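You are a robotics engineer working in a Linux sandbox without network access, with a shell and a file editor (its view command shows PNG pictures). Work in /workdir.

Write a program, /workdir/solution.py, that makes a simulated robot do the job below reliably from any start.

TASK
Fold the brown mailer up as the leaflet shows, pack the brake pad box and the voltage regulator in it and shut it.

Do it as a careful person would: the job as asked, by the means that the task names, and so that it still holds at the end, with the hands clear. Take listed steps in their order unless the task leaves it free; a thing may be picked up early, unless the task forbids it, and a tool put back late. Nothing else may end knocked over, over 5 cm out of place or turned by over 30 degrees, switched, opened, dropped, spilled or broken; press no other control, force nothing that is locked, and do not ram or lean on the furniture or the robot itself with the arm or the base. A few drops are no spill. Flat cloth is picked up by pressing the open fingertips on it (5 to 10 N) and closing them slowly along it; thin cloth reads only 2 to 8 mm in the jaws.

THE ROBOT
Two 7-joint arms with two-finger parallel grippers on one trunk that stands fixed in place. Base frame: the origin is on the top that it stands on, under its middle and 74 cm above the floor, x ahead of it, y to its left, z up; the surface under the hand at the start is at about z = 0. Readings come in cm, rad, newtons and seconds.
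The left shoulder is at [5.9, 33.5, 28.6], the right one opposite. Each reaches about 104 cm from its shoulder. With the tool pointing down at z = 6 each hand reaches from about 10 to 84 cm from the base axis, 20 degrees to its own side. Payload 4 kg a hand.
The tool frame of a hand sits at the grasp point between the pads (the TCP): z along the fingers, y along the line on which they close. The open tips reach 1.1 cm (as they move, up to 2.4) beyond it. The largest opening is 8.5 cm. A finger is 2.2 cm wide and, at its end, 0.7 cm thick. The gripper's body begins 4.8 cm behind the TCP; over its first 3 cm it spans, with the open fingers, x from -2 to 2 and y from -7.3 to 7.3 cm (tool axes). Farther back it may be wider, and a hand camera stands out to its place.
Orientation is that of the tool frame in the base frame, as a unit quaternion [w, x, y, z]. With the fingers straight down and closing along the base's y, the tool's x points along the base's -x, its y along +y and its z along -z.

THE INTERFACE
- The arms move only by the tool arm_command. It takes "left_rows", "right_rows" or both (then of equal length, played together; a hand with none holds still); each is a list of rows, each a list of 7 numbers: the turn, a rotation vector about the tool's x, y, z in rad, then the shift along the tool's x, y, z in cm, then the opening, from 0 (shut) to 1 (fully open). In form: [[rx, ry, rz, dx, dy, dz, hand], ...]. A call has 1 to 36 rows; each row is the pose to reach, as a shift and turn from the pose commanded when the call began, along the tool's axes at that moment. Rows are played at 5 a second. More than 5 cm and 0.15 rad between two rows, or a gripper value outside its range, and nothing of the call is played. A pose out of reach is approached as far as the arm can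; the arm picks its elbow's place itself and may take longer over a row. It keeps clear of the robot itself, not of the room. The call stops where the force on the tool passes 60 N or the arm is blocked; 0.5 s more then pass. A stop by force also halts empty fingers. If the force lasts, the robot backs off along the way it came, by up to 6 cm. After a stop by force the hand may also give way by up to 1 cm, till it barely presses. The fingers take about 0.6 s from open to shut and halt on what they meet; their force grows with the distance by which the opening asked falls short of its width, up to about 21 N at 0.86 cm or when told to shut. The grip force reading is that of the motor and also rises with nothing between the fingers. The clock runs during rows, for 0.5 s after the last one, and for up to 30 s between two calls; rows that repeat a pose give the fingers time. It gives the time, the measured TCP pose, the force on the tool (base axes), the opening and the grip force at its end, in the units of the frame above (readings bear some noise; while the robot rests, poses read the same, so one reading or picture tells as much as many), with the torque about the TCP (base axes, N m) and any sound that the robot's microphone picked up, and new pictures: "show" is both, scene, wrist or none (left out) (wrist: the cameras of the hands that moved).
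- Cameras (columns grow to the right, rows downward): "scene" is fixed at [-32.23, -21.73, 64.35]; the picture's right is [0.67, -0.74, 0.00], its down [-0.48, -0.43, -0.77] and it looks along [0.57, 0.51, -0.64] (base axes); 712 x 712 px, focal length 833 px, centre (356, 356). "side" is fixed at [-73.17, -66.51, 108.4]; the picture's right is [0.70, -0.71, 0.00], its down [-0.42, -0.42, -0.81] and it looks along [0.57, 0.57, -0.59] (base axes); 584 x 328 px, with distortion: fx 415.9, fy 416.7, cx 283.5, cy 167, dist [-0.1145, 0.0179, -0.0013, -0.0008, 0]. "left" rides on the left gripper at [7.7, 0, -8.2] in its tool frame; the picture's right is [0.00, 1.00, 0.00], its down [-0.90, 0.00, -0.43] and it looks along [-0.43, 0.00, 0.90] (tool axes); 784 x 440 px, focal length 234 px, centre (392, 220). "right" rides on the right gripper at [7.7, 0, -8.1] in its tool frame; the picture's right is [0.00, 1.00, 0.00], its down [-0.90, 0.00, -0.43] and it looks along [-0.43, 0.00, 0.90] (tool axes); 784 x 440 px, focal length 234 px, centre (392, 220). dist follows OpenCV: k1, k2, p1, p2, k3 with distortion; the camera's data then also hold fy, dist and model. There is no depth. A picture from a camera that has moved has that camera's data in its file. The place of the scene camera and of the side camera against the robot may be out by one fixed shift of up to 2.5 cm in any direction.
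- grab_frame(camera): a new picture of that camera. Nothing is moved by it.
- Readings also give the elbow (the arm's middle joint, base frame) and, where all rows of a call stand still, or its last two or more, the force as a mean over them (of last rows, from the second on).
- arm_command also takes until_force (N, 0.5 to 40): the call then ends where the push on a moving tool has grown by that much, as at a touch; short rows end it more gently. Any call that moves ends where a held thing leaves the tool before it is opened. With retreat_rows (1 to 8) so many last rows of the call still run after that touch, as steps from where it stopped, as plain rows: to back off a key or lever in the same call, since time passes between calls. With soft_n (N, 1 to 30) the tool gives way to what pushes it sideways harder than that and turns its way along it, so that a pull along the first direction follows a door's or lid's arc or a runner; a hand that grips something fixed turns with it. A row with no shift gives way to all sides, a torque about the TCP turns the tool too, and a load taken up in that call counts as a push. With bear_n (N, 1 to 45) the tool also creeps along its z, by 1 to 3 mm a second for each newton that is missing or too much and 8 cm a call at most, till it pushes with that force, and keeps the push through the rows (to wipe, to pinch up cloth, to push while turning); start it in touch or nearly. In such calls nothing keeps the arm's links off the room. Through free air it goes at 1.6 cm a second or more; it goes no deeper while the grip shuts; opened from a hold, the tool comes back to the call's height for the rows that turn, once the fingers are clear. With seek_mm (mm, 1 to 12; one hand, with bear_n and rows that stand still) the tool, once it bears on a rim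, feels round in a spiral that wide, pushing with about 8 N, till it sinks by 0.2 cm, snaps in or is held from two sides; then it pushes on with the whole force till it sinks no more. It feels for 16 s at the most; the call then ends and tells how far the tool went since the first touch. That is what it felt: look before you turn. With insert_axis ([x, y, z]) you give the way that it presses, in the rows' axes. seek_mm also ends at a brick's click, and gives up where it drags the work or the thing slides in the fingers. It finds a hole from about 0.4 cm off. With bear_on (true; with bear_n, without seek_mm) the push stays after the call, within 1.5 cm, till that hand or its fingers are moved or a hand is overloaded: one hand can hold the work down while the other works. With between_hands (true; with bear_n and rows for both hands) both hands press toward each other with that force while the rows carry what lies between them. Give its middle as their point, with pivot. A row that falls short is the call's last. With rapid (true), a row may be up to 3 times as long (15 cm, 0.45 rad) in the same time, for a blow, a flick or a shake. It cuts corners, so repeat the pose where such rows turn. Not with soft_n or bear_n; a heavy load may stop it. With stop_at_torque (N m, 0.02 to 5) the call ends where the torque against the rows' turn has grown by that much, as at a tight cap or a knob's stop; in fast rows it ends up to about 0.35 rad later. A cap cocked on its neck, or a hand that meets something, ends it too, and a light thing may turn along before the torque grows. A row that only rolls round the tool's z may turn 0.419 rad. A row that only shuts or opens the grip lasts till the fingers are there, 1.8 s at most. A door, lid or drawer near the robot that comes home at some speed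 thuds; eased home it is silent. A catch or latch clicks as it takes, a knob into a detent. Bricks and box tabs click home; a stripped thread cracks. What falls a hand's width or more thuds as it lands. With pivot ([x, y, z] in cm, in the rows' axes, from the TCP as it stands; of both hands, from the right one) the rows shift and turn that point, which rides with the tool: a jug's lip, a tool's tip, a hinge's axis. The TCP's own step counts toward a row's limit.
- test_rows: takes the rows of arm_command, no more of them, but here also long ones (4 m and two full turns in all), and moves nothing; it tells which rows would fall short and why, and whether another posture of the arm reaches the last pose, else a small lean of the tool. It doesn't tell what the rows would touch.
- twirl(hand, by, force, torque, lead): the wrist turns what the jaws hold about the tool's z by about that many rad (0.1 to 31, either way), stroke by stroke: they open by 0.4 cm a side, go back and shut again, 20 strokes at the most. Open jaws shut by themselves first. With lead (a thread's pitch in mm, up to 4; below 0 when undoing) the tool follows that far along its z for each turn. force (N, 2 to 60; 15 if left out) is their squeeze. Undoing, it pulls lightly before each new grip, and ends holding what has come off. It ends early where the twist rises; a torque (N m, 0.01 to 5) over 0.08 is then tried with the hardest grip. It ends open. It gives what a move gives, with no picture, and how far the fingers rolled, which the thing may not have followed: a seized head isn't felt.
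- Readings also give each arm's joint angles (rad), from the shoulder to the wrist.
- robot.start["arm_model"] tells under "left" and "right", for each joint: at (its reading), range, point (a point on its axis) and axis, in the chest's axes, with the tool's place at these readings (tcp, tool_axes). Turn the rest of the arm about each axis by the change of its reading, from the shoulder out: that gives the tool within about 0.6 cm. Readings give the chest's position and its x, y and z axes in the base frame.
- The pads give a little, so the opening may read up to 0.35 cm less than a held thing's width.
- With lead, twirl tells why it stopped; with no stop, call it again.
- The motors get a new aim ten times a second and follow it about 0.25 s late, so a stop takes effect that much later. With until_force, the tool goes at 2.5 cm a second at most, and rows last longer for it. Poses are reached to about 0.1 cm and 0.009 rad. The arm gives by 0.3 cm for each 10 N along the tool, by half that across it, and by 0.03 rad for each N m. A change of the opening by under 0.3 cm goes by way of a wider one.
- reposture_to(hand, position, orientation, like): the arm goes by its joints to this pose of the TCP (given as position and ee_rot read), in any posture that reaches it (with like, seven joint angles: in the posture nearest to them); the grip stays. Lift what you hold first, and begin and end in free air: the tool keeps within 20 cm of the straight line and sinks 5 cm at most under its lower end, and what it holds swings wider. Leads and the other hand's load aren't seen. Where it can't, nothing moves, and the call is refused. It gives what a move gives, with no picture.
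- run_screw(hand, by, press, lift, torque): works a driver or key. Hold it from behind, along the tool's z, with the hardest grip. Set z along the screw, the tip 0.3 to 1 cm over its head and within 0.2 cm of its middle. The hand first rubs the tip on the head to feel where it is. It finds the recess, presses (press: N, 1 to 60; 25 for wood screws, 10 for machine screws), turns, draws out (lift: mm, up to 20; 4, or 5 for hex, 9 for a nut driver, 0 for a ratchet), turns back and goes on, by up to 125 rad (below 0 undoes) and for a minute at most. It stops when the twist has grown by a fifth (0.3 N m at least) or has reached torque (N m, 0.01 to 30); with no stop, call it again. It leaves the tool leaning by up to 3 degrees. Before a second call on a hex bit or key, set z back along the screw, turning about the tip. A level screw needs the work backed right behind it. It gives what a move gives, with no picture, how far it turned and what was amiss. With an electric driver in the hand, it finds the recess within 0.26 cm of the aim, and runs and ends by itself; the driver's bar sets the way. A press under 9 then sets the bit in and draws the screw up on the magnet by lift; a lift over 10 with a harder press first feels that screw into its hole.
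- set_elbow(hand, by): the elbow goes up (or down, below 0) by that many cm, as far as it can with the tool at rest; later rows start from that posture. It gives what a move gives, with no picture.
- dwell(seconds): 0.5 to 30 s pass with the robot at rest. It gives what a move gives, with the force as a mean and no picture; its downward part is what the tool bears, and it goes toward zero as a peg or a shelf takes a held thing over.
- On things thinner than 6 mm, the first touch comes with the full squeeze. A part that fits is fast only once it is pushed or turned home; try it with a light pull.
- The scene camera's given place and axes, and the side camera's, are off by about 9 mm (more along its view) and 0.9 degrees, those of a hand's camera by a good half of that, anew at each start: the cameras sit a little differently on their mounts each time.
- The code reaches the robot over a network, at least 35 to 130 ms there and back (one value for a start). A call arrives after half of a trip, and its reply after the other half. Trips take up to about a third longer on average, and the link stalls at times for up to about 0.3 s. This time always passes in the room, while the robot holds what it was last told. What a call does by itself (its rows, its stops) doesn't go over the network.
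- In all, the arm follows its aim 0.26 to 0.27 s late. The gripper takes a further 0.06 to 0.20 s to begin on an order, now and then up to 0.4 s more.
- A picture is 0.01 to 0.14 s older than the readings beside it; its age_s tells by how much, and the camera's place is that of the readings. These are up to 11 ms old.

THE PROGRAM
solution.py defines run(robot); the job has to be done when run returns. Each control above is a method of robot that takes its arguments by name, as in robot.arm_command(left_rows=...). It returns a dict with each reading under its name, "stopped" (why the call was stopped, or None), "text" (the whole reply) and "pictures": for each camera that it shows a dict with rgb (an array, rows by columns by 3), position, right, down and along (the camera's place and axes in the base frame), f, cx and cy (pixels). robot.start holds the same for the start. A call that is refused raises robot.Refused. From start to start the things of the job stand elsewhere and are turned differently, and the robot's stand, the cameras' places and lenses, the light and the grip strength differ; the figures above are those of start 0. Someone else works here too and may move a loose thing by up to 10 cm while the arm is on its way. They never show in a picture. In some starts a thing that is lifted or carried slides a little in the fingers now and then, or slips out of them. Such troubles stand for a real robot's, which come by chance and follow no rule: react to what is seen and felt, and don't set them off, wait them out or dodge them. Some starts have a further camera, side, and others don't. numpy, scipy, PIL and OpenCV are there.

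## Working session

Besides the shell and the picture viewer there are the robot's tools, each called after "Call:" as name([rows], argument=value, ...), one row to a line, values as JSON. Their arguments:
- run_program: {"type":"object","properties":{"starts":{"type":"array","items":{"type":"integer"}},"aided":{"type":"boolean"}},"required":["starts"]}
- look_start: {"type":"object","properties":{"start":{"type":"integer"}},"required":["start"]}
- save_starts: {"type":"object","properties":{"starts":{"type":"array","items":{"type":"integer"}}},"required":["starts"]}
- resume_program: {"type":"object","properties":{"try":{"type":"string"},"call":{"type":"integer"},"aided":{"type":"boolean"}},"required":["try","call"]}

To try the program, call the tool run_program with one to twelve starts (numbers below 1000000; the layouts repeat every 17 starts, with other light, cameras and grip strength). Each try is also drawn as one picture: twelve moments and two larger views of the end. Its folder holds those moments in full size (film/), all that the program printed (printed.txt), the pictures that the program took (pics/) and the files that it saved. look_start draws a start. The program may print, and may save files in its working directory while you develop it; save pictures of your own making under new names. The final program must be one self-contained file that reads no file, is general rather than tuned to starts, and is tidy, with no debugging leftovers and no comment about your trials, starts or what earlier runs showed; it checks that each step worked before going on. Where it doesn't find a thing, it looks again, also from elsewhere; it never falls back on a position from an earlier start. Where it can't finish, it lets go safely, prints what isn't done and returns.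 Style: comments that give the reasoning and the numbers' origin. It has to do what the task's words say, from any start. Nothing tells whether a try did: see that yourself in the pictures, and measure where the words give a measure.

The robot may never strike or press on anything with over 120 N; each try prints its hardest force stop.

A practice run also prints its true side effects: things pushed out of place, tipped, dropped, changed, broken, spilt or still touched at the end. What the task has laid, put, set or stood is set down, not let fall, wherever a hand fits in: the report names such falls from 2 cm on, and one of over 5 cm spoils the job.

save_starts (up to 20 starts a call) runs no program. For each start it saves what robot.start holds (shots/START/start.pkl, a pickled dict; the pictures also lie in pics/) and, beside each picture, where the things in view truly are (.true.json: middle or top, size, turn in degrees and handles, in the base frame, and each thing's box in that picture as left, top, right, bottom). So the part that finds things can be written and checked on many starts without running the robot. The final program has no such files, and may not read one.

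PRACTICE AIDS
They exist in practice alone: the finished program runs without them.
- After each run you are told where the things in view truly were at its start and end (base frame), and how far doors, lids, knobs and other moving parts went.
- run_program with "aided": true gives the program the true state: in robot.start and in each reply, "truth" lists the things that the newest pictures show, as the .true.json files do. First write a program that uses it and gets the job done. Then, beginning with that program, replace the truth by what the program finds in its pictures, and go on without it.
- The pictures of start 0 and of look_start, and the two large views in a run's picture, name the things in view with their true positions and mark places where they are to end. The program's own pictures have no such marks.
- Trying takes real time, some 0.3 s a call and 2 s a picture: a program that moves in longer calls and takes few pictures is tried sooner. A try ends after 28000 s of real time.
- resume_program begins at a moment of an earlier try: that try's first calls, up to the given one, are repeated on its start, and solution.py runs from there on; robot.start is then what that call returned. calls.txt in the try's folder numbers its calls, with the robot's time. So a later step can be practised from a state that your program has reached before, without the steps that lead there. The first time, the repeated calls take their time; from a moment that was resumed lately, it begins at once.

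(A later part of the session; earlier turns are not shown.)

Call:
run_program(starts=[83,87,100,121,99,101,103,106,107,108,109,114], aided=true)

```text
start 83: the program ran to its end; ended at 1432 s after 569 calls; force stops 0; side effects: none; picture: runs/065_start83/film.png
truly, at the start (base frame, cm): brown mailer middle [10.2, 15.8, 0.2], turned -82.0 degrees; brake pad box middle [23.7, -4.9, 0.9], turned -17.0 degrees; brown mailer inside top [10.6, 15.9, 0.3], turned -82.0 degrees; voltage regulator middle [20.6, 40.4, 0.9], turned -83.0 degrees; mailer leaflet middle [48.5, 14.5, 13.3], turned -92.0 degrees; brown mailer right lid wing middle [27.8, 8.2, 0.2], turned to 0.0 degrees (shut 90.0, open 0.0); brown mailer tuck flap middle [34.1, 19.2, 0.2], turned to -0.0 degrees (shut 90.0, open 0.0); red plug middle [23.2, -11.4, 0.7], turned -90.0 degrees; brown mailer right back ear middle [19.7, 6.3, 0.2], turned to 0.0 degrees (shut 90.0, open 0.0); brown mailer left lid wing middle [25.0, 28.0, 0.2], turned to 0.0 degrees (shut 90.0, open 0.0); brown mailer lid middle [26.5, 18.1, 0.2], turned to -0.0 degrees (shut 90.0, open 0.0); red plug middle [23.2, -16.6, 0.7], turned -90.0 degrees; brown mailer back wall middle [18.4, 17.0, 0.2], turned to -0.0 degrees (shut 90.0, open 0.0); blue plug middle [23.2, -19.9, 0.7], turned -90.0 degrees; brown mailer right inner wall middle [12.8, -2.9, 0.2], turned to -0.0 degrees (shut 90.0, open 0.0); brown mailer right wall top middle [12.3, 0.5, 0.2], turned to -0.0 degrees (shut 90.0, open 0.0)
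truly, at the end (base frame, cm): brown mailer middle [24.4, 19.2, 0.2], turned -90.0 degrees; brake pad box middle [24.8, 23.1, 1.2], turned 0.0 degrees; brown mailer inside top [24.8, 19.2, 0.3], turned -90.0 degrees; voltage regulator middle [24.5, 15.7, 1.2], turned 180.0 degrees; red plug middle [23.2, -11.4, 0.7], turned -90.0 degrees; red plug middle [23.2, -16.6, 0.7], turned -90.0 degrees; brown mailer left wall top middle [24.4, 27.8, 6.4], turned to 93.5 degrees (shut 90.0, open 0.0); brown mailer right wall top middle [24.4, 10.7, 6.4], turned to 93.6 degrees (shut 90.0, open 0.0); blue plug middle [23.2, -19.9, 0.7], turned -90.0 degrees; brown mailer left back ear middle [27.2, 27.8, 3.1], turned to 89.5 degrees (shut 90.0, open 0.0); blue plug middle [23.2, -25.1, 0.7], turned -90.0 degrees; brown mailer left outer wall middle [24.4, 28.1, 3.3], turned to 89.6 degrees (shut 90.0, open 0.0); brown mailer right back ear middle [27.2, 10.7, 3.1], turned to 89.5 degrees (shut 90.0, open 0.0); brown mailer right outer wall middle [24.4, 10.4, 3.3], turned to 89.6 degrees (shut 90.0, open 0.0); brown mailer left lid wing middle [24.6, 26.5, 4.0], turned to 101.3 degrees (shut 90.0, open 0.0); brown mailer left inner wall middle [24.4, 27.4, 3.3], turned to 85.8 degrees (shut 90.0, open 0.0)
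truly, parts that move: brown mailer right lid wing turns from 90 (shut) to 0 (open) degrees: 0 at the start, 0 to 172 on the way, 101.3 at the end; brown mailer tuck flap turns from 90 (shut) to 0 (open) degrees: -0 at the start, -28.7 to 109.1 on the way, 88 at the end; brown mailer right back ear turns from 90 (shut) to 0 (open) degrees: 0 at the start, -66.9 to 172 on the way, 89.5 at the end; brown mailer left lid wing turns from 90 (shut) to 0 (open) degrees: 0 at the start, -0.2 to 172 on the way, 101.3 at the end; brown mailer lid turns from 90 (shut) to 0 (open) degrees: -0 at the start, -48.8 to 91.5 on the way, 91.4 at the end; brown mailer back wall turns from 90 (shut) to 0 (open) degrees: -0 at the start, -0.1 to 160.8 on the way, 91.2 at the end; brown mailer right inner wall turns from 90 (shut) to 0 (open) degrees: -0 at the start, -0.1 to 101.4 on the way, 85.8 at the end; brown mailer right wall top turns from 90 (shut) to 0 (open) degrees: -0 at the start, -0 to 97.7 on the way, 93.6 at the end
The mailer is folded, packed and shut.

start 87: the program ran to its end; ended at 1703 s after 641 calls; force stops 0; side effects: none; picture: runs/065_start87/film.png
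truly, at the start (base frame, cm): brown mailer middle [16.2, 53.8, 0.2], turned -85.0 degrees; brake pad box middle [30.5, 28.6, 0.9], turned 98.0 degrees; brown mailer inside top [16.6, 53.8, 0.3], turned -85.0 degrees; voltage regulator middle [29.0, 73.3, 0.9], turned 155.0 degrees; brown mailer left inner wall middle [14.6, 72.6, 0.2], turned to -0.0 degrees (shut 90.0, open 0.0); brown mailer left wall top middle [14.9, 69.2, 0.2], turned to -0.0 degrees (shut 90.0, open 0.0); blue plug middle [23.2, 4.9, 0.7], turned -90.0 degrees; brown mailer left front ear middle [7.2, 63.8, 0.2], turned to -0.0 degrees (shut 90.0, open 0.0); blue plug middle [23.2, 10.1, 0.7], turned -90.0 degrees; brown mailer left outer wall middle [15.2, 65.7, 0.2], turned to -0.0 degrees (shut 90.0, open 0.0); red plug middle [23.2, 13.4, 0.7], turned -90.0 degrees; wiring chart middle [42.4, -22.0, 13.3], turned -90.0 degrees; red plug middle [23.2, 18.6, 0.7], turned -90.0 degrees; brown mailer left back ear middle [23.4, 65.2, 0.2], turned to 0.0 degrees (shut 90.0, open 0.0); brown mailer front wall middle [8.0, 53.1, 0.2], turned to 0.0 degrees (shut 90.0, open 0.0); blue lead middle [11.5, 7.5, 0.3]
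truly, at the end (base frame, cm): brown mailer middle [30.1, 26.8, 0.2], turned -101.0 degrees; voltage regulator middle [29.7, 23.3, 1.2], turned 168.0 degrees; brown mailer right wall top middle [28.5, 18.4, 6.5], turned to 90.9 degrees (shut 90.0, open 0.0); brown mailer right lid wing middle [28.9, 19.6, 4.0], turned to 101.4 degrees (shut 90.0, open 0.0); brown mailer right outer wall middle [28.4, 18.1, 3.3], turned to 89.6 degrees (shut 90.0, open 0.0); brown mailer right inner wall middle [28.6, 18.8, 3.4], turned to 88.4 degrees (shut 90.0, open 0.0); brown mailer right front ear middle [25.4, 19.0, 3.4], turned to 89.4 degrees (shut 90.0, open 0.0); brown mailer lid middle [30.1, 26.8, 6.2], turned to 91.4 degrees (shut 90.0, open 0.0); blue plug middle [23.2, 10.1, 0.7], turned -90.0 degrees; blue plug middle [23.2, 4.9, 0.7], turned -90.0 degrees; red plug middle [23.0, 13.9, 0.7], turned -86.0 degrees; brown mailer back wall middle [35.1, 25.8, 3.3], turned to 91.2 degrees (shut 90.0, open 0.0); brown mailer tuck flap middle [25.3, 27.7, 3.2], turned to 88.0 degrees (shut 90.0, open 0.0); brown mailer front wall middle [24.7, 27.8, 3.3], turned to 84.1 degrees (shut 90.0, open 0.0); red plug middle [20.9, 20.9, 0.7], turned -79.0 degrees; brown mailer left wall top middle [31.6, 35.2, 6.4], turned to 92.2 degrees (shut 90.0, open 0.0)
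truly, parts that move: brown mailer left inner wall turns from 90 (shut) to 0 (open) degrees: -0 at the start, -0 to 109.6 on the way, 87.2 at the end; brown mailer left wall top turns from 90 (shut) to 0 (open) degrees: -0 at the start, -0 to 93.8 on the way, 92.2 at the end; brown mailer left front ear turns from 90 (shut) to 0 (open) degrees: -0 at the start, -76.8 to 172 on the way, 89.5 at the end; brown mailer left outer wall turns from 90 (shut) to 0 (open) degrees: -0 at the start, -0 to 90.7 on the way, 89.6 at the end; brown mailer left back ear turns from 90 (shut) to 0 (open) degrees: 0 at the start, -43.6 to 172 on the way, 89.5 at the end; brown mailer front wall turns from 90 (shut) to 0 (open) degrees: 0 at the start, 0 to 160.9 on the way, 84.1 at the end; brown mailer right lid wing turns from 90 (shut) to 0 (open) degrees: 0 at the start, 0 to 172 on the way, 101.4 at the end; brown mailer lid turns from 90 (shut) to 0 (open) degrees: -0 at the start, -36.2 to 91.5 on the way, 91.4 at the end
Trying to set the voltage regulator aside: the table is not felt under the load
Trying to set the voltage regulator aside: the voltage regulator is not where it was
Trying to pack the voltage regulator: the right arm does not reach its pose
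The mailer is folded, packed and shut.

start 100: the program ran to its end; ended at 1336 s after 499 calls; force stops 0; side effects: none; picture: runs/065_start100/film.png
truly, at the start (base frame, cm): brown mailer middle [10.2, 15.8, 0.2], turned -82.0 degrees; brake pad box middle [23.7, -4.9, 0.9], turned -17.0 degrees; voltage regulator middle [20.6, 40.4, 0.9], turned -83.0 degrees; mailer leaflet middle [48.5, 14.5, 13.3], turned -92.0 degrees; brown mailer right lid wing middle [27.8, 8.2, 0.2], turned to 0.0 degrees (shut 90.0, open 0.0); brown mailer tuck flap middle [34.1, 19.2, 0.2], turned to -0.0 degrees (shut 90.0, open 0.0); brown mailer right back ear middle [19.7, 6.3, 0.2], turned to 0.0 degrees (shut 90.0, open 0.0); red plug middle [23.2, -11.4, 0.7], turned -90.0 degrees; brown mailer lid middle [26.5, 18.1, 0.2], turned to -0.0 degrees (shut 90.0, open 0.0); red plug middle [23.2, -16.6, 0.7], turned -90.0 degrees; brown mailer back wall middle [18.4, 17.0, 0.2], turned to -0.0 degrees (shut 90.0, open 0.0); brown mailer right inner wall middle [12.8, -2.9, 0.2], turned to -0.0 degrees (shut 90.0, open 0.0); brown mailer right wall top middle [12.3, 0.5, 0.2], turned to -0.0 degrees (shut 90.0, open 0.0); blue plug middle [23.2, -19.9, 0.7], turned -90.0 degrees; brown mailer right outer wall middle [11.8, 3.9, 0.2], turned to -0.0 degrees (shut 90.0, open 0.0); brown mailer left lid wing middle [25.0, 28.0, 0.2], turned to 0.0 degrees (shut 90.0, open 0.0)
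truly, at the end (base frame, cm): brown mailer middle [24.3, 19.1, 0.2], turned -89.0 degrees; brake pad box middle [24.8, 22.7, 1.2], turned 2.0 degrees; brown mailer inside top [24.7, 19.1, 0.3], turned -89.0 degrees; voltage regulator middle [24.8, 15.4, 1.2], turned -180.0 degrees; red plug middle [23.2, -11.4, 0.7], turned -90.0 degrees; red plug middle [23.2, -16.6, 0.7], turned -90.0 degrees; brown mailer right wall top middle [24.3, 10.6, 6.4], turned to 92.9 degrees (shut 90.0, open 0.0); brown mailer left wall top middle [24.2, 27.6, 6.4], turned to 93.6 degrees (shut 90.0, open 0.0); blue plug middle [23.2, -19.9, 0.7], turned -90.0 degrees; brown mailer right back ear middle [27.2, 10.6, 3.1], turned to 89.5 degrees (shut 90.0, open 0.0); brown mailer left back ear middle [27.0, 27.6, 3.1], turned to 89.5 degrees (shut 90.0, open 0.0); brown mailer right outer wall middle [24.3, 10.2, 3.3], turned to 89.6 degrees (shut 90.0, open 0.0); brown mailer left outer wall middle [24.2, 27.9, 3.3], turned to 89.6 degrees (shut 90.0, open 0.0); blue plug middle [23.2, -25.1, 0.7], turned -90.0 degrees; brown mailer left lid wing middle [24.3, 26.6, 3.9], turned to 93.5 degrees (shut 90.0, open 0.0); brown mailer right inner wall middle [24.3, 10.9, 3.4], turned to 86.5 degrees (shut 90.0, open 0.0)
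truly, parts that move: brown mailer right lid wing turns from 90 (shut) to 0 (open) degrees: 0 at the start, 0 to 172 on the way, 101.4 at the end; brown mailer tuck flap turns from 90 (shut) to 0 (open) degrees: -0 at the start, -28.9 to 108.7 on the way, 88 at the end; brown mailer right back ear turns from 90 (shut) to 0 (open) degrees: 0 at the start, -66.6 to 172 on the way, 89.5 at the end; brown mailer lid turns from 90 (shut) to 0 (open) degrees: -0 at the start, -48.5 to 91.5 on the way, 91.4 at the end; brown mailer back wall turns from 90 (shut) to 0 (open) degrees: -0 at the start, -0.1 to 160.6 on the way, 91.2 at the end; brown mailer right inner wall turns from 90 (shut) to 0 (open) degrees: -0 at the start, -0 to 102.4 on the way, 86.5 at the end; brown mailer right wall top turns from 90 (shut) to 0 (open) degrees: -0 at the start, -0 to 93.2 on the way, 92.9 at the end; brown mailer right outer wall turns from 90 (shut) to 0 (open) degrees: -0 at the start, -0 to 90.7 on the way, 89.6 at the end
The mailer is folded, packed and shut.

start 121: the program ran to its end; ended at 1467 s after 566 calls; force stops 0; side effects: none; picture: runs/065_start121/film.png
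truly, at the start (base frame, cm): brown mailer middle [16.2, 53.8, 0.2], turned -85.0 degrees; brake pad box middle [30.5, 28.6, 0.9], turned 98.0 degrees; brown mailer inside top [16.6, 53.8, 0.3], turned -85.0 degrees; voltage regulator middle [29.0, 73.3, 0.9], turned 155.0 degrees; wiring chart middle [42.4, -22.0, 13.3], turned -90.0 degrees; blue plug middle [23.2, 4.9, 0.7], turned -90.0 degrees; brown mailer left front ear middle [7.2, 63.8, 0.2], turned to -0.0 degrees (shut 90.0, open 0.0); blue plug middle [23.2, 10.1, 0.7], turned -90.0 degrees; brown mailer left wall top middle [14.9, 69.2, 0.2], turned to -0.0 degrees (shut 90.0, open 0.0); brown mailer left outer wall middle [15.2, 65.7, 0.2], turned to -0.0 degrees (shut 90.0, open 0.0); brown mailer left inner wall middle [14.6, 72.6, 0.2], turned to -0.0 degrees (shut 90.0, open 0.0); red plug middle [23.2, 13.4, 0.7], turned -90.0 degrees; brown mailer front wall middle [8.0, 53.1, 0.2], turned to 0.0 degrees (shut 90.0, open 0.0); red plug middle [23.2, 18.6, 0.7], turned -90.0 degrees; brown mailer left back ear middle [23.4, 65.2, 0.2], turned to 0.0 degrees (shut 90.0, open 0.0); blue lead middle [11.5, 7.5, 0.3]
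truly, at the end (base frame, cm): brown mailer middle [16.9, 30.9, 0.2], turned -120.0 degrees; brake pad box middle [18.8, 33.1, 1.2], turned -29.0 degrees; brown mailer inside top [17.2, 30.7, 0.3], turned -120.0 degrees; voltage regulator middle [47.4, 13.0, 0.9], turned -180.0 degrees; brown mailer tuck flap middle [21.5, 28.2, 19.2], turned to -1.9 degrees (shut 90.0, open 0.0); brown mailer right lid wing middle [16.3, 19.7, 11.4], turned to 1.4 degrees (shut 90.0, open 0.0); brown mailer lid middle [21.3, 28.4, 11.4], turned to -2.2 degrees (shut 90.0, open 0.0); blue plug middle [23.1, 4.8, 0.7], turned -93.0 degrees; blue plug middle [22.5, 10.4, 0.7], turned -90.0 degrees; red plug middle [22.9, 14.0, 0.7], turned -88.0 degrees; red plug middle [20.3, 17.9, 0.7], turned -108.0 degrees; brown mailer left lid wing middle [26.3, 37.1, 11.4], turned to -0.2 degrees (shut 90.0, open 0.0); brown mailer right wall top middle [12.7, 23.5, 6.5], turned to 90.9 degrees (shut 90.0, open 0.0); brown mailer right back ear middle [15.2, 22.1, 3.1], turned to 89.5 degrees (shut 90.0, open 0.0); mailer leaflet middle [53.8, 43.0, 13.3], turned -89.0 degrees; brown mailer back wall middle [21.3, 28.4, 3.3], turned to 91.2 degrees (shut 90.0, open 0.0)
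truly, parts that move: brown mailer left front ear turns from 90 (shut) to 0 (open) degrees: -0 at the start, -76.9 to 172 on the way, 89.6 at the end; brown mailer left wall top turns from 90 (shut) to 0 (open) degrees: -0 at the start, -0 to 93.1 on the way, 92 at the end; brown mailer left outer wall turns from 90 (shut) to 0 (open) degrees: -0 at the start, -0 to 90.7 on the way, 89.6 at the end; brown mailer left inner wall turns from 90 (shut) to 0 (open) degrees: -0 at the start, -0 to 102.8 on the way, 87.3 at the end; brown mailer front wall turns from 90 (shut) to 0 (open) degrees: 0 at the start, 0 to 161 on the way, 91.2 at the end; brown mailer left back ear turns from 90 (shut) to 0 (open) degrees: 0 at the start, -38.8 to 172 on the way, 89.5 at the end; brown mailer right lid wing turns from 90 (shut) to 0 (open) degrees: 0 at the start, -0.9 to 1.9 on the way, 1.4 at the end; brown mailer lid turns from 90 (shut) to 0 (open) degrees: -0 at the start, -40.1 to 11.3 on the way, -2.2 at the end
Trying to pack the voltage regulator: the voltage regulator does not go in
Trying to pack the voltage regulator: the right arm does not reach its pose
Trying to pack the voltage regulator: the right arm does not reach its pose
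Not done: pack the voltage regulator; shut the lid

start 99: the program ran to its end; ended at 1588 s after 573 calls; force stops 0; side effects: none; picture: runs/065_start99/film.png
truly, at the start (base frame, cm): brown mailer middle [5.5, 15.7, 0.2], turned -98.0 degrees; brake pad box middle [30.2, 0.1, 0.9], turned 14.0 degrees; brown mailer inside top [5.9, 15.6, 0.3], turned -98.0 degrees; voltage regulator middle [20.7, 41.3, 0.9], turned 147.0 degrees; mailer leaflet middle [49.8, 18.6, 13.3], turned -86.0 degrees; brown mailer tuck flap middle [29.5, 12.4, 0.2], turned to -0.0 degrees (shut 90.0, open 0.0); brown mailer right lid wing middle [20.4, 3.5, 0.2], turned to 0.0 degrees (shut 90.0, open 0.0); brown mailer lid middle [21.8, 13.4, 0.2], turned to -0.0 degrees (shut 90.0, open 0.0); red plug middle [23.2, -11.4, 0.7], turned -90.0 degrees; brown mailer left lid wing middle [23.1, 23.3, 0.2], turned to 0.0 degrees (shut 90.0, open 0.0); brown mailer back wall middle [13.7, 14.5, 0.2], turned to -0.0 degrees (shut 90.0, open 0.0); brown mailer right back ear middle [12.1, 3.9, 0.2], turned to 0.0 degrees (shut 90.0, open 0.0); red plug middle [23.2, -16.6, 0.7], turned -90.0 degrees; blue plug middle [23.2, -19.9, 0.7], turned -90.0 degrees; brown mailer left back ear middle [15.0, 25.2, 0.2], turned to 0.0 degrees (shut 90.0, open 0.0)
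truly, at the end (base frame, cm): brown mailer middle [23.3, 20.2, 0.2], turned -96.0 degrees; brake pad box middle [23.8, 23.5, 1.2], turned -6.0 degrees; brown mailer inside top [23.7, 20.1, 0.3], turned -96.0 degrees; voltage regulator middle [23.2, 16.8, 1.2], turned 173.0 degrees; brown mailer left lid wing middle [26.7, 27.1, 11.3], turned to 103.1 degrees (shut 90.0, open 0.0); brown mailer right lid wing middle [25.1, 12.8, 11.3], turned to 103.2 degrees (shut 90.0, open 0.0); brown mailer tuck flap middle [26.6, 19.8, 18.9], turned to 25.7 degrees (shut 90.0, open 0.0); red plug middle [23.2, -11.4, 0.7], turned -90.0 degrees; red plug middle [23.2, -16.6, 0.7], turned -90.0 degrees; brown mailer left wall top middle [24.3, 28.7, 6.4], turned to 92.6 degrees (shut 90.0, open 0.0); blue plug middle [23.2, -19.9, 0.7], turned -90.0 degrees; brown mailer right wall top middle [22.4, 11.7, 6.4], turned to 92.9 degrees (shut 90.0, open 0.0); brown mailer lid middle [28.1, 19.7, 11.4], turned to 1.0 degrees (shut 90.0, open 0.0); brown mailer left back ear middle [27.1, 28.4, 3.1], turned to 89.5 degrees (shut 90.0, open 0.0); brown mailer left outer wall middle [24.3, 29.0, 3.3], turned to 89.6 degrees (shut 90.0, open 0.0); brown mailer left inner wall middle [24.2, 28.3, 3.4], turned to 86.8 degrees (shut 90.0, open 0.0)
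truly, parts that move: brown mailer tuck flap turns from 90 (shut) to 0 (open) degrees: -0 at the start, -28.8 to 76.6 on the way, 25.7 at the end; brown mailer right lid wing turns from 90 (shut) to 0 (open) degrees: 0 at the start, -0.1 to 172 on the way, 103.2 at the end; brown mailer lid turns from 90 (shut) to 0 (open) degrees: -0 at the start, -46.8 to 23.6 on the way, 1 at the end; brown mailer left lid wing turns from 90 (shut) to 0 (open) degrees: 0 at the start, 0 to 172 on the way, 103.1 at the end; brown mailer back wall turns from 90 (shut) to 0 (open) degrees: -0 at the start, -0.1 to 159.7 on the way, 91.2 at the end; brown mailer right back ear turns from 90 (shut) to 0 (open) degrees: 0 at the start, -63.5 to 172 on the way, 89.4 at the end; brown mailer left back ear turns from 90 (shut) to 0 (open) degrees: 0 at the start, -63.5 to 172 on the way, 89.5 at the end; brown mailer left inner wall turns from 90 (shut) to 0 (open) degrees: -0 at the start, -0 to 109.4 on the way, 86.8 at the end
Trying to shut the lid: the left arm does not reach its pose
Trying to shut the lid: the left arm does not reach its pose
Trying to shut the lid: the left arm does not reach its pose
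Not done: shut the lid

start 101: the program ran to its end; ended at 1299 s after 493 calls; force stops 0; side effects: none; picture: runs/065_start101/film.png
truly, at the start (base frame, cm): brown mailer middle [8.2, 15.8, 0.2], turned -76.0 degrees; brake pad box middle [27.3, -1.5, 0.9], turned 12.0 degrees; brown mailer inside top [8.6, 15.9, 0.3], turned -76.0 degrees; voltage regulator middle [22.3, 37.2, 0.9], turned -36.0 degrees; mailer leaflet middle [48.5, 21.8, 13.3], turned -87.0 degrees; brown mailer right lid wing middle [26.6, 10.1, 0.2], turned to 0.0 degrees (shut 90.0, open 0.0); brown mailer tuck flap middle [31.7, 21.7, 0.2], turned to -0.0 degrees (shut 90.0, open 0.0); brown mailer right back ear middle [18.7, 7.4, 0.2], turned to 0.0 degrees (shut 90.0, open 0.0); red plug middle [23.2, -11.4, 0.7], turned -90.0 degrees; brown mailer lid middle [24.1, 19.8, 0.2], turned to -0.0 degrees (shut 90.0, open 0.0); red plug middle [23.2, -16.6, 0.7], turned -90.0 degrees; brown mailer right inner wall middle [12.8, -2.5, 0.2], turned to -0.0 degrees (shut 90.0, open 0.0); brown mailer back wall middle [16.3, 17.8, 0.2], turned to -0.0 degrees (shut 90.0, open 0.0); brown mailer right wall top middle [12.0, 0.8, 0.2], turned to -0.0 degrees (shut 90.0, open 0.0); brown mailer right outer wall middle [11.1, 4.2, 0.2], turned to -0.0 degrees (shut 90.0, open 0.0); blue plug middle [23.2, -19.9, 0.7], turned -90.0 degrees
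truly, at the end (base frame, cm): brown mailer middle [24.5, 19.4, 0.2], turned -89.0 degrees; brake pad box middle [24.9, 23.0, 1.2], turned 2.0 degrees; brown mailer inside top [24.9, 19.5, 0.3], turned -89.0 degrees; voltage regulator middle [25.5, 16.1, 1.2], turned 1.0 degrees; red plug middle [23.2, -11.4, 0.7], turned -90.0 degrees; red plug middle [23.2, -16.6, 0.7], turned -90.0 degrees; brown mailer left wall top middle [24.2, 28.0, 6.4], turned to 93.7 degrees (shut 90.0, open 0.0); brown mailer right wall top middle [24.7, 10.9, 6.4], turned to 92.9 degrees (shut 90.0, open 0.0); blue plug middle [23.2, -19.9, 0.7], turned -90.0 degrees; brown mailer left back ear middle [27.1, 28.0, 3.1], turned to 89.5 degrees (shut 90.0, open 0.0); brown mailer right back ear middle [27.5, 11.0, 3.1], turned to 89.5 degrees (shut 90.0, open 0.0); brown mailer left outer wall middle [24.2, 28.3, 3.3], turned to 89.6 degrees (shut 90.0, open 0.0); blue plug middle [23.2, -25.1, 0.7], turned -90.0 degrees; brown mailer right outer wall middle [24.7, 10.6, 3.3], turned to 89.6 degrees (shut 90.0, open 0.0); brown mailer left lid wing middle [24.4, 26.9, 3.9], turned to 95.2 degrees (shut 90.0, open 0.0); brown mailer left inner wall middle [24.2, 27.6, 3.3], turned to 85.6 degrees (shut 90.0, open 0.0)
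truly, parts that move: brown mailer right lid wing turns from 90 (shut) to 0 (open) degrees: 0 at the start, -0.2 to 172 on the way, 94.7 at the end; brown mailer tuck flap turns from 90 (shut) to 0 (open) degrees: -0 at the start, -28.7 to 112.9 on the way, 88.1 at the end; brown mailer right back ear turns from 90 (shut) to 0 (open) degrees: 0 at the start, -60.9 to 172 on the way, 89.5 at the end; brown mailer lid turns from 90 (shut) to 0 (open) degrees: -0 at the start, -46 to 91.5 on the way, 91.4 at the end; brown mailer right inner wall turns from 90 (shut) to 0 (open) degrees: -0 at the start, -0 to 109.6 on the way, 86.5 at the end; brown mailer back wall turns from 90 (shut) to 0 (open) degrees: -0 at the start, -0.1 to 158.8 on the way, 91.2 at the end; brown mailer right wall top turns from 90 (shut) to 0 (open) degrees: -0 at the start, -0 to 94.4 on the way, 92.9 at the end; brown mailer right outer wall turns from 90 (shut) to 0 (open) degrees: -0 at the start, -0 to 90.7 on the way, 89.6 at the end
The mailer is folded, packed and shut.

start 103: the program ran to its end; ended at 1307 s after 510 calls; force stops 0; side effects: none; picture: runs/065_start103/film.png
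truly, at the start (base frame, cm): brown mailer middle [14.2, 12.8, 0.2], turned -79.0 degrees; brake pad box middle [28.9, -4.5, 0.9], turned -26.0 degrees; brown mailer inside top [14.6, 12.8, 0.3], turned -79.0 degrees; voltage regulator middle [32.1, 38.9, 0.9], turned 150.0 degrees; mailer leaflet middle [51.7, 19.7, 13.3], turned -90.0 degrees; brown mailer right lid wing middle [32.3, 6.0, 0.2], turned to 0.0 degrees (shut 90.0, open 0.0); brown mailer tuck flap middle [38.0, 17.3, 0.2], turned to -0.0 degrees (shut 90.0, open 0.0); brown mailer lid middle [30.4, 15.8, 0.2], turned to -0.0 degrees (shut 90.0, open 0.0); brown mailer right back ear middle [24.3, 3.7, 0.2], turned to 0.0 degrees (shut 90.0, open 0.0); brown mailer back wall middle [22.4, 14.3, 0.2], turned to -0.0 degrees (shut 90.0, open 0.0); brown mailer right outer wall middle [16.5, 1.0, 0.2], turned to -0.0 degrees (shut 90.0, open 0.0); red plug middle [23.2, -11.4, 0.7], turned -90.0 degrees; brown mailer left lid wing middle [28.5, 25.7, 0.2], turned to 0.0 degrees (shut 90.0, open 0.0); brown mailer right wall top middle [17.1, -2.4, 0.2], turned to -0.0 degrees (shut 90.0, open 0.0); brown mailer right inner wall middle [17.8, -5.8, 0.2], turned to -0.0 degrees (shut 90.0, open 0.0); brown mailer left back ear middle [20.3, 24.9, 0.2], turned to 0.0 degrees (shut 90.0, open 0.0)
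truly, at the end (base frame, cm): brown mailer middle [24.8, 19.0, 0.2], turned -89.0 degrees; brake pad box middle [25.2, 22.8, 1.2], turned 2.0 degrees; brown mailer inside top [25.2, 19.0, 0.3], turned -89.0 degrees; voltage regulator middle [25.1, 15.9, 1.2], turned 180.0 degrees; red plug middle [23.2, -11.4, 0.7], turned -90.0 degrees; red plug middle [23.2, -16.6, 0.7], turned -90.0 degrees; brown mailer right wall top middle [24.9, 10.5, 6.4], turned to 93.0 degrees (shut 90.0, open 0.0); brown mailer left wall top middle [24.8, 27.5, 6.4], turned to 93.2 degrees (shut 90.0, open 0.0); blue plug middle [23.2, -19.9, 0.7], turned -90.0 degrees; brown mailer right back ear middle [27.7, 10.5, 3.1], turned to 89.5 degrees (shut 90.0, open 0.0); brown mailer left back ear middle [27.6, 27.6, 3.1], turned to 89.5 degrees (shut 90.0, open 0.0); brown mailer right outer wall middle [24.9, 10.2, 3.3], turned to 89.6 degrees (shut 90.0, open 0.0); blue plug middle [23.2, -25.1, 0.7], turned -90.0 degrees; brown mailer left outer wall middle [24.8, 27.9, 3.3], turned to 89.6 degrees (shut 90.0, open 0.0); brown mailer right inner wall middle [24.9, 10.9, 3.4], turned to 86.4 degrees (shut 90.0, open 0.0); brown mailer right lid wing middle [25.1, 11.8, 4.0], turned to 101.4 degrees (shut 90.0, open 0.0)
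truly, parts that move: brown mailer right lid wing turns from 90 (shut) to 0 (open) degrees: 0 at the start, -0.2 to 172 on the way, 101.4 at the end; brown mailer tuck flap turns from 90 (shut) to 0 (open) degrees: -0 at the start, -28.8 to 110.3 on the way, 88 at the end; brown mailer lid turns from 90 (shut) to 0 (open) degrees: -0 at the start, -46.7 to 91.5 on the way, 91.4 at the end; brown mailer right back ear turns from 90 (shut) to 0 (open) degrees: 0 at the start, -62.3 to 172 on the way, 89.5 at the end; brown mailer back wall turns from 90 (shut) to 0 (open) degrees: -0 at the start, -0.1 to 159.4 on the way, 91.2 at the end; brown mailer right outer wall turns from 90 (shut) to 0 (open) degrees: -0 at the start, -0 to 90.7 on the way, 89.6 at the end; brown mailer left lid wing turns from 90 (shut) to 0 (open) degrees: 0 at the start, 0 to 172 on the way, 101.3 at the end; brown mailer right wall top turns from 90 (shut) to 0 (open) degrees: -0 at the start, -0 to 94.1 on the way, 93 at the end
The mailer is folded, packed and shut.

start 106: the program ran to its end; ended at 1488 s after 537 calls; force stops 0; side effects: none; picture: runs/065_start106/film.png
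truly, at the start (base frame, cm): brown mailer middle [9.7, 16.7, 0.2], turned -92.0 degrees; brake pad box middle [33.2, -3.6, 0.9], turned -15.0 degrees; brown mailer inside top [10.1, 16.7, 0.3], turned -92.0 degrees; voltage regulator middle [19.3, 44.9, 0.9], turned 132.0 degrees; mailer leaflet middle [51.4, 15.0, 13.3], turned -85.0 degrees; brown mailer right lid wing middle [25.8, 6.2, 0.2], turned to 0.0 degrees (shut 90.0, open 0.0); brown mailer tuck flap middle [33.9, 16.0, 0.2], turned to -0.0 degrees (shut 90.0, open 0.0); red plug middle [23.2, -6.4, 0.7], turned -90.0 degrees; brown mailer lid middle [26.1, 16.2, 0.2], turned to -0.0 degrees (shut 90.0, open 0.0); red plug middle [23.2, -11.6, 0.7], turned -90.0 degrees; brown mailer right back ear middle [17.5, 5.7, 0.2], turned to 0.0 degrees (shut 90.0, open 0.0); blue plug middle [23.2, -14.9, 0.7], turned -90.0 degrees; brown mailer back wall middle [18.0, 16.4, 0.2], turned to -0.0 degrees (shut 90.0, open 0.0); blue plug middle [23.2, -20.1, 0.7], turned -90.0 degrees; brown mailer left lid wing middle [26.4, 26.2, 0.2], turned to 0.0 degrees (shut 90.0, open 0.0); brown mailer right wall top middle [9.2, 1.2, 0.2], turned to -0.0 degrees (shut 90.0, open 0.0)
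truly, at the end (base frame, cm): brown mailer middle [24.5, 19.0, 0.2], turned -89.0 degrees; brake pad box middle [24.9, 22.5, 1.2], turned 1.0 degrees; brown mailer inside top [24.9, 19.0, 0.3], turned -89.0 degrees; voltage regulator middle [25.6, 15.5, 1.2], turned 2.0 degrees; red plug middle [23.2, -11.6, 0.7], turned -90.0 degrees; red plug middle [23.2, -6.4, 0.7], turned -90.0 degrees; blue plug middle [23.2, -14.9, 0.7], turned -90.0 degrees; brown mailer right wall top middle [24.6, 10.4, 6.4], turned to 93.5 degrees (shut 90.0, open 0.0); brown mailer left wall top middle [24.4, 27.5, 6.4], turned to 93.8 degrees (shut 90.0, open 0.0); blue plug middle [23.2, -20.1, 0.7], turned -90.0 degrees; brown mailer right back ear middle [27.4, 10.5, 3.1], turned to 89.5 degrees (shut 90.0, open 0.0); brown mailer right outer wall middle [24.6, 10.1, 3.3], turned to 89.6 degrees (shut 90.0, open 0.0); brown mailer left back ear middle [27.3, 27.5, 3.1], turned to 89.5 degrees (shut 90.0, open 0.0); brown mailer right lid wing middle [24.7, 11.4, 3.9], turned to 94.5 degrees (shut 90.0, open 0.0); brown mailer right inner wall middle [24.6, 10.8, 3.3], turned to 85.8 degrees (shut 90.0, open 0.0); brown mailer left outer wall middle [24.4, 27.8, 3.3], turned to 89.6 degrees (shut 90.0, open 0.0)
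truly, parts that move: brown mailer right lid wing turns from 90 (shut) to 0 (open) degrees: 0 at the start, 0 to 172 on the way, 94.5 at the end; brown mailer tuck flap turns from 90 (shut) to 0 (open) degrees: -0 at the start, -28.8 to 112.1 on the way, 88 at the end; brown mailer lid turns from 90 (shut) to 0 (open) degrees: -0 at the start, -47.2 to 91.5 on the way, 91.4 at the end; brown mailer right back ear turns from 90 (shut) to 0 (open) degrees: 0 at the start, -62.8 to 172 on the way, 89.5 at the end; brown mailer back wall turns from 90 (shut) to 0 (open) degrees: -0 at the start, -0.1 to 159.5 on the way, 91.2 at the end; brown mailer left lid wing turns from 90 (shut) to 0 (open) degrees: 0 at the start, 0 to 172 on the way, 101.4 at the end; brown mailer right wall top turns from 90 (shut) to 0 (open) degrees: -0 at the start, -0 to 94.6 on the way, 93.5 at the end; brown mailer left back ear turns from 90 (shut) to 0 (open) degrees: 0 at the start, -62.8 to 172 on the way, 89.5 at the end
Trying to set the voltage regulator aside: stopped in row 12 (left hand): the held thing left the tool; the commanded pose is now the measured one
Trying to pack the voltage regulator: stopped in row 8 (right hand): the held thing left the tool; the commanded pose is now the measured one
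The mailer is folded, packed and shut.

start 107: the program ran to its end; ended at 1270 s after 489 calls; force stops 0; side effects: none; picture: runs/065_start107/film.png
truly, at the start (base frame, cm): brown mailer middle [5.5, 18.0, 0.2], turned -87.0 degrees; brake pad box middle [22.5, -6.2, 0.9], turned 5.0 degrees; voltage regulator middle [23.1, 37.2, 0.9], turned -102.0 degrees; mailer leaflet middle [51.0, 17.9, 13.3], turned -86.0 degrees; brown mailer tuck flap middle [29.7, 19.1, 0.2], turned to -0.0 degrees (shut 90.0, open 0.0); brown mailer right lid wing middle [22.4, 8.8, 0.2], turned to 0.0 degrees (shut 90.0, open 0.0); brown mailer lid middle [22.0, 18.8, 0.2], turned to -0.0 degrees (shut 90.0, open 0.0); red plug middle [23.2, -11.4, 0.7], turned -90.0 degrees; brown mailer right back ear middle [14.2, 7.6, 0.2], turned to 0.0 degrees (shut 90.0, open 0.0); brown mailer back wall middle [13.9, 18.4, 0.2], turned to -0.0 degrees (shut 90.0, open 0.0); brown mailer left lid wing middle [21.5, 28.7, 0.2], turned to 0.0 degrees (shut 90.0, open 0.0); red plug middle [23.2, -16.6, 0.7], turned -90.0 degrees
truly, at the end (base frame, cm): brown mailer middle [24.8, 19.3, 0.2], turned -89.0 degrees; brake pad box middle [25.0, 22.8, 1.2], turned 2.0 degrees; brown mailer inside top [25.2, 19.3, 0.3], turned -89.0 degrees; voltage regulator middle [24.8, 15.6, 1.2], turned -179.0 degrees; red plug middle [23.2, -11.4, 0.7], turned -90.0 degrees; red plug middle [23.2, -16.6, 0.7], turned -90.0 degrees; brown mailer left wall top middle [24.6, 27.8, 6.4], turned to 93.7 degrees (shut 90.0, open 0.0); brown mailer right wall top middle [25.0, 10.8, 6.4], turned to 92.4 degrees (shut 90.0, open 0.0); blue plug middle [23.2, -19.9, 0.7],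 turned -90.0 degrees; brown mailer left back ear middle [27.4, 27.9, 3.1], turned to 89.5 degrees (shut 90.0, open 0.0); brown mailer left outer wall middle [24.6, 28.2, 3.3], turned to 89.6 degrees (shut 90.0, open 0.0); brown mailer right outer wall middle [25.0, 10.5, 3.3], turned to 89.6 degrees (shut 90.0, open 0.0); blue plug middle [23.2, -25.1, 0.7], turned -90.0 degrees; brown mailer left lid wing middle [24.8, 26.6, 4.0], turned to 101.3 degrees (shut 90.0, open 0.0); brown mailer left inner wall middle [24.6, 27.5, 3.3], turned to 85.7 degrees (shut 90.0, open 0.0); brown mailer right inner wall middle [25.0, 11.2, 3.4], turned to 87.0 degrees (shut 90.0, open 0.0)
truly, parts that move: brown mailer tuck flap turns from 90 (shut) to 0 (open) degrees: -0 at the start, -28.2 to 111.5 on the way, 88 at the end; brown mailer right lid wing turns from 90 (shut) to 0 (open) degrees: 0 at the start, -0.3 to 172 on the way, 101.2 at the end; brown mailer lid turns from 90 (shut) to 0 (open) degrees: -0 at the start, -46.1 to 91.5 on the way, 91.4 at the end; brown mailer right back ear turns from 90 (shut) to 0 (open) degrees: 0 at the start, -60.4 to 172 on the way, 89.5 at the end; brown mailer back wall turns from 90 (shut) to 0 (open) degrees: -0 at the start, -0.1 to 158.6 on the way, 91.2 at the end; brown mailer left lid wing turns from 90 (shut) to 0 (open) degrees: 0 at the start, 0 to 172 on the way, 101.3 at the end; brown mailer left back ear turns from 90 (shut) to 0 (open) degrees: 0 at the start, -60.4 to 172 on the way, 89.5 at the end; brown mailer left inner wall turns from 90 (shut) to 0 (open) degrees: -0 at the start, -0 to 109.6 on the way, 85.7 at the end
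The mailer is folded, packed and shut.

start 108: the program ran to its end; ended at 1351 s after 523 calls; force stops 0; side effects: none; picture: runs/065_start108/film.png
truly, at the start (base frame, cm): brown mailer middle [12.8, 15.7, 0.2], turned -85.0 degrees; brake pad box middle [31.0, -2.2, 0.9], turned -40.0 degrees; brown mailer inside top [13.2, 15.7, 0.3], turned -85.0 degrees; voltage regulator middle [18.7, 42.0, 0.9], turned 27.0 degrees; mailer leaflet middle [51.2, 18.5, 13.3], turned -87.0 degrees; brown mailer right lid wing middle [30.0, 7.0, 0.2], turned to 0.0 degrees (shut 90.0, open 0.0); brown mailer tuck flap middle [37.0, 17.6, 0.2], turned to -0.0 degrees (shut 90.0, open 0.0); brown mailer lid middle [29.2, 17.0, 0.2], turned to -0.0 degrees (shut 90.0, open 0.0); brown mailer right back ear middle [21.8, 5.6, 0.2], turned to 0.0 degrees (shut 90.0, open 0.0); brown mailer back wall middle [21.1, 16.4, 0.2], turned to -0.0 degrees (shut 90.0, open 0.0); red plug middle [23.2, -11.4, 0.7], turned -90.0 degrees; brown mailer left lid wing middle [28.4, 27.0, 0.2], turned to 0.0 degrees (shut 90.0, open 0.0); brown mailer right outer wall middle [13.8, 3.7, 0.2], turned to -0.0 degrees (shut 90.0, open 0.0); brown mailer right wall top middle [14.1, 0.3, 0.2], turned to -0.0 degrees (shut 90.0, open 0.0); brown mailer right inner wall middle [14.3, -3.1, 0.2], turned to -0.0 degrees (shut 90.0, open 0.0); red plug middle [23.2, -16.6, 0.7], turned -90.0 degrees
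truly, at the end (base frame, cm): brown mailer middle [24.3, 18.9, 0.2], turned -90.0 degrees; brake pad box middle [24.6, 22.7, 1.2], turned 0.0 degrees; brown mailer inside top [24.7, 18.9, 0.3], turned -90.0 degrees; voltage regulator middle [25.5, 15.6, 1.2], turned 1.0 degrees; red plug middle [23.2, -11.4, 0.7], turned -90.0 degrees; red plug middle [23.2, -16.6, 0.7], turned -90.0 degrees; brown mailer right wall top middle [24.3, 10.4, 6.4], turned to 93.3 degrees (shut 90.0, open 0.0); brown mailer left wall top middle [24.3, 27.5, 6.4], turned to 93.8 degrees (shut 90.0, open 0.0); blue plug middle [23.2, -19.9, 0.7], turned -90.0 degrees; brown mailer right back ear middle [27.2, 10.4, 3.1], turned to 89.5 degrees (shut 90.0, open 0.0); brown mailer left back ear middle [27.1, 27.5, 3.1], turned to 89.5 degrees (shut 90.0, open 0.0); brown mailer right outer wall middle [24.3, 10.1, 3.3], turned to 89.6 degrees (shut 90.0, open 0.0); blue plug middle [23.2, -25.1, 0.7], turned -90.0 degrees; brown mailer left outer wall middle [24.3, 27.8, 3.3], turned to 89.6 degrees (shut 90.0, open 0.0); brown mailer right inner wall middle [24.3, 10.8, 3.3], turned to 86.1 degrees (shut 90.0, open 0.0); brown mailer right lid wing middle [24.5, 11.7, 4.0], turned to 101.1 degrees (shut 90.0, open 0.0)
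truly, parts that move: brown mailer right lid wing turns from 90 (shut) to 0 (open) degrees: 0 at the start, 0 to 172 on the way, 101.1 at the end; brown mailer tuck flap turns from 90 (shut) to 0 (open) degrees: -0 at the start, -28.4 to 108.7 on the way, 88 at the end; brown mailer lid turns from 90 (shut) to 0 (open) degrees: -0 at the start, -48.7 to 91.5 on the way, 91.4 at the end; brown mailer right back ear turns from 90 (shut) to 0 (open) degrees: 0 at the start, -66.1 to 172 on the way, 89.5 at the end; brown mailer back wall turns from 90 (shut) to 0 (open) degrees: -0 at the start, -0.1 to 160.5 on the way, 91.2 at the end; brown mailer left lid wing turns from 90 (shut) to 0 (open) degrees: 0 at the start, -0.2 to 172 on the way, 101.3 at the end; brown mailer right outer wall turns from 90 (shut) to 0 (open) degrees: -0 at the start, -0 to 90.7 on the way, 89.6 at the end; brown mailer right wall top turns from 90 (shut) to 0 (open) degrees: -0 at the start, -0 to 95.2 on the way, 93.3 at the end
The mailer is folded, packed and shut.

start 109: the program ran to its end; ended at 1393 s after 534 calls; force stops 0; side effects: none; picture: runs/065_start109/film.png
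truly, at the start (base frame, cm): brown mailer middle [9.0, 14.6, 0.2], turned -91.0 degrees; brake pad box middle [27.0, -3.2, 0.9], turned -22.0 degrees; brown mailer inside top [9.4, 14.6, 0.3], turned -91.0 degrees; voltage regulator middle [26.6, 44.3, 0.9], turned 151.0 degrees; mailer leaflet middle [50.0, 21.8, 13.3], turned -89.0 degrees; brown mailer right lid wing middle [25.3, 4.3, 0.2], turned to 0.0 degrees (shut 90.0, open 0.0); brown mailer tuck flap middle [33.2, 14.2, 0.2], turned to -0.0 degrees (shut 90.0, open 0.0); brown mailer lid middle [25.5, 14.3, 0.2], turned to -0.0 degrees (shut 90.0, open 0.0); red plug middle [23.2, -11.4, 0.7], turned -90.0 degrees; brown mailer right back ear middle [17.0, 3.7, 0.2], turned to 0.0 degrees (shut 90.0, open 0.0); red plug middle [23.2, -16.6, 0.7], turned -90.0 degrees; brown mailer left lid wing middle [25.6, 24.3, 0.2], turned to 0.0 degrees (shut 90.0, open 0.0); brown mailer back wall middle [17.3, 14.5, 0.2], turned to -0.0 degrees (shut 90.0, open 0.0); blue plug middle [23.2, -19.9, 0.7], turned -90.0 degrees; brown mailer left back ear middle [17.4, 25.2, 0.2], turned to 0.0 degrees (shut 90.0, open 0.0); brown mailer right outer wall middle [8.8, 2.6, 0.2], turned to -0.0 degrees (shut 90.0, open 0.0)
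truly, at the end (base frame, cm): brown mailer middle [24.7, 18.8, 0.2], turned -90.0 degrees; brake pad box middle [25.0, 22.6, 1.2], turned 0.0 degrees; brown mailer inside top [25.1, 18.8, 0.3], turned -90.0 degrees; voltage regulator middle [24.9, 15.7, 1.2], turned 180.0 degrees; red plug middle [23.2, -11.4, 0.7], turned -90.0 degrees; red plug middle [23.2, -16.6, 0.7], turned -90.0 degrees; brown mailer right wall top middle [24.8, 10.3, 6.4], turned to 93.7 degrees (shut 90.0, open 0.0); blue plug middle [23.2, -19.9, 0.7], turned -90.0 degrees; brown mailer left wall top middle [24.7, 27.3, 6.4], turned to 94.0 degrees (shut 90.0, open 0.0); brown mailer right back ear middle [27.6, 10.3, 3.1], turned to 89.5 degrees (shut 90.0, open 0.0); brown mailer right outer wall middle [24.8, 10.0, 3.3], turned to 89.6 degrees (shut 90.0, open 0.0); blue plug middle [23.2, -25.1, 0.7], turned -90.0 degrees; brown mailer left back ear middle [27.5, 27.3, 3.1], turned to 89.5 degrees (shut 90.0, open 0.0); brown mailer right inner wall middle [24.8, 10.7, 3.3], turned to 85.6 degrees (shut 90.0, open 0.0); brown mailer right lid wing middle [24.9, 11.6, 4.0], turned to 101.4 degrees (shut 90.0, open 0.0); brown mailer left outer wall middle [24.7, 27.7, 3.3], turned to 89.6 degrees (shut 90.0, open 0.0)
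truly, parts that move: brown mailer right lid wing turns from 90 (shut) to 0 (open) degrees: 0 at the start, 0 to 172 on the way, 101.4 at the end; brown mailer tuck flap turns from 90 (shut) to 0 (open) degrees: -0 at the start, -28.6 to 109.1 on the way, 88 at the end; brown mailer lid turns from 90 (shut) to 0 (open) degrees: -0 at the start, -47.6 to 91.5 on the way, 91.4 at the end; brown mailer right back ear turns from 90 (shut) to 0 (open) degrees: 0 at the start, -64.9 to 172 on the way, 89.5 at the end; brown mailer left lid wing turns from 90 (shut) to 0 (open) degrees: 0 at the start, -0.2 to 172 on the way, 101.3 at the end; brown mailer back wall turns from 90 (shut) to 0 (open) degrees: -0 at the start, -0.1 to 160.2 on the way, 91.2 at the end; brown mailer left back ear turns from 90 (shut) to 0 (open) degrees: 0 at the start, -64.9 to 172 on the way, 89.5 at the end; brown mailer right outer wall turns from 90 (shut) to 0 (open) degrees: -0 at the start, -0 to 90.7 on the way, 89.6 at the end
Trying to pack the brake pad box: stopped in row 9 (right hand): the held thing left the tool; the commanded pose is now the measured one
The mailer is folded, packed and shut.

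start 114: the program ran to its end; ended at 1342 s after 503 calls; force stops 0; side effects: none; picture: runs/065_start114/film.png
truly, at the start (base frame, cm): brown mailer middle [11.5, 16.7, 0.2], turned -113.0 degrees; brake pad box middle [28.8, -4.2, 0.9], turned 29.0 degrees; brown mailer inside top [11.9, 16.5, 0.3], turned -113.0 degrees; voltage regulator middle [33.8, 36.3, 0.9], turned 81.0 degrees; mailer leaflet middle [49.6, 12.8, 13.3], turned -86.0 degrees; brown mailer tuck flap middle [33.9, 7.3, 0.2], turned to -0.0 degrees (shut 90.0, open 0.0); brown mailer lid middle [26.7, 10.3, 0.2], turned to -0.0 degrees (shut 90.0, open 0.0); brown mailer right lid wing middle [22.8, 1.1, 0.2], turned to 0.0 degrees (shut 90.0, open 0.0); brown mailer left lid wing middle [30.6, 19.5, 0.2], turned to 0.0 degrees (shut 90.0, open 0.0); red plug middle [23.2, -11.4, 0.7], turned -90.0 degrees; brown mailer back wall middle [19.2, 13.4, 0.2], turned to -0.0 degrees (shut 90.0, open 0.0); brown mailer right back ear middle [14.9, 3.6, 0.2], turned to 0.0 degrees (shut 90.0, open 0.0); red plug middle [23.2, -16.6, 0.7], turned -90.0 degrees; brown mailer left back ear middle [23.2, 23.4, 0.2], turned to 0.0 degrees (shut 90.0, open 0.0); brown mailer left inner wall middle [18.9, 34.1, 0.2], turned to -0.0 degrees (shut 90.0, open 0.0); blue plug middle [23.2, -19.9, 0.7], turned -90.0 degrees
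truly, at the end (base frame, cm): brown mailer middle [24.3, 19.1, 0.2], turned -90.0 degrees; brake pad box middle [24.6, 22.8, 1.2], turned 1.0 degrees; brown mailer inside top [24.7, 19.1, 0.3], turned -90.0 degrees; voltage regulator middle [24.2, 15.6, 1.2], turned 180.0 degrees; red plug middle [23.2, -11.4, 0.7], turned -90.0 degrees; red plug middle [23.2, -16.6, 0.7], turned -90.0 degrees; brown mailer right wall top middle [24.2, 10.6, 6.4], turned to 93.3 degrees (shut 90.0, open 0.0); brown mailer left wall top middle [24.3, 27.6, 6.4], turned to 93.9 degrees (shut 90.0, open 0.0); blue plug middle [23.2, -19.9, 0.7], turned -90.0 degrees; brown mailer right back ear middle [27.0, 10.6, 3.1], turned to 89.5 degrees (shut 90.0, open 0.0); brown mailer left back ear middle [27.1, 27.6, 3.1], turned to 89.5 degrees (shut 90.0, open 0.0); brown mailer right outer wall middle [24.2, 10.3, 3.3], turned to 89.6 degrees (shut 90.0, open 0.0); blue plug middle [23.2, -25.1, 0.7], turned -90.0 degrees; mailer leaflet middle [49.6, 12.8, 13.3], turned -86.0 degrees; brown mailer left outer wall middle [24.3, 28.0, 3.3], turned to 89.6 degrees (shut 90.0, open 0.0); brown mailer right inner wall middle [24.2, 11.0, 3.3], turned to 86.1 degrees (shut 90.0, open 0.0)
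truly, parts that move: brown mailer tuck flap turns from 90 (shut) to 0 (open) degrees: -0 at the start, -28.9 to 109.9 on the way, 88 at the end; brown mailer lid turns from 90 (shut) to 0 (open) degrees: -0 at the start, -47.2 to 91.5 on the way, 91.4 at the end; brown mailer right lid wing turns from 90 (shut) to 0 (open) degrees: 0 at the start, 0 to 172 on the way, 101.4 at the end; brown mailer left lid wing turns from 90 (shut) to 0 (open) degrees: 0 at the start, -0.5 to 172 on the way, 101.1 at the end; brown mailer back wall turns from 90 (shut) to 0 (open) degrees: -0 at the start, -0.1 to 159.5 on the way, 91.2 at the end; brown mailer right back ear turns from 90 (shut) to 0 (open) degrees: 0 at the start, -63.2 to 172 on the way, 89.5 at the end; brown mailer left back ear turns from 90 (shut) to 0 (open) degrees: 0 at the start, -63.2 to 172 on the way, 89.5 at the end; brown mailer left inner wall turns from 90 (shut) to 0 (open) degrees: -0 at the start, -0 to 109.3 on the way, 85.5 at the end
Trying to set the voltage regulator aside: the left arm does not reach its pose
The mailer is folded, packed and shut.
```

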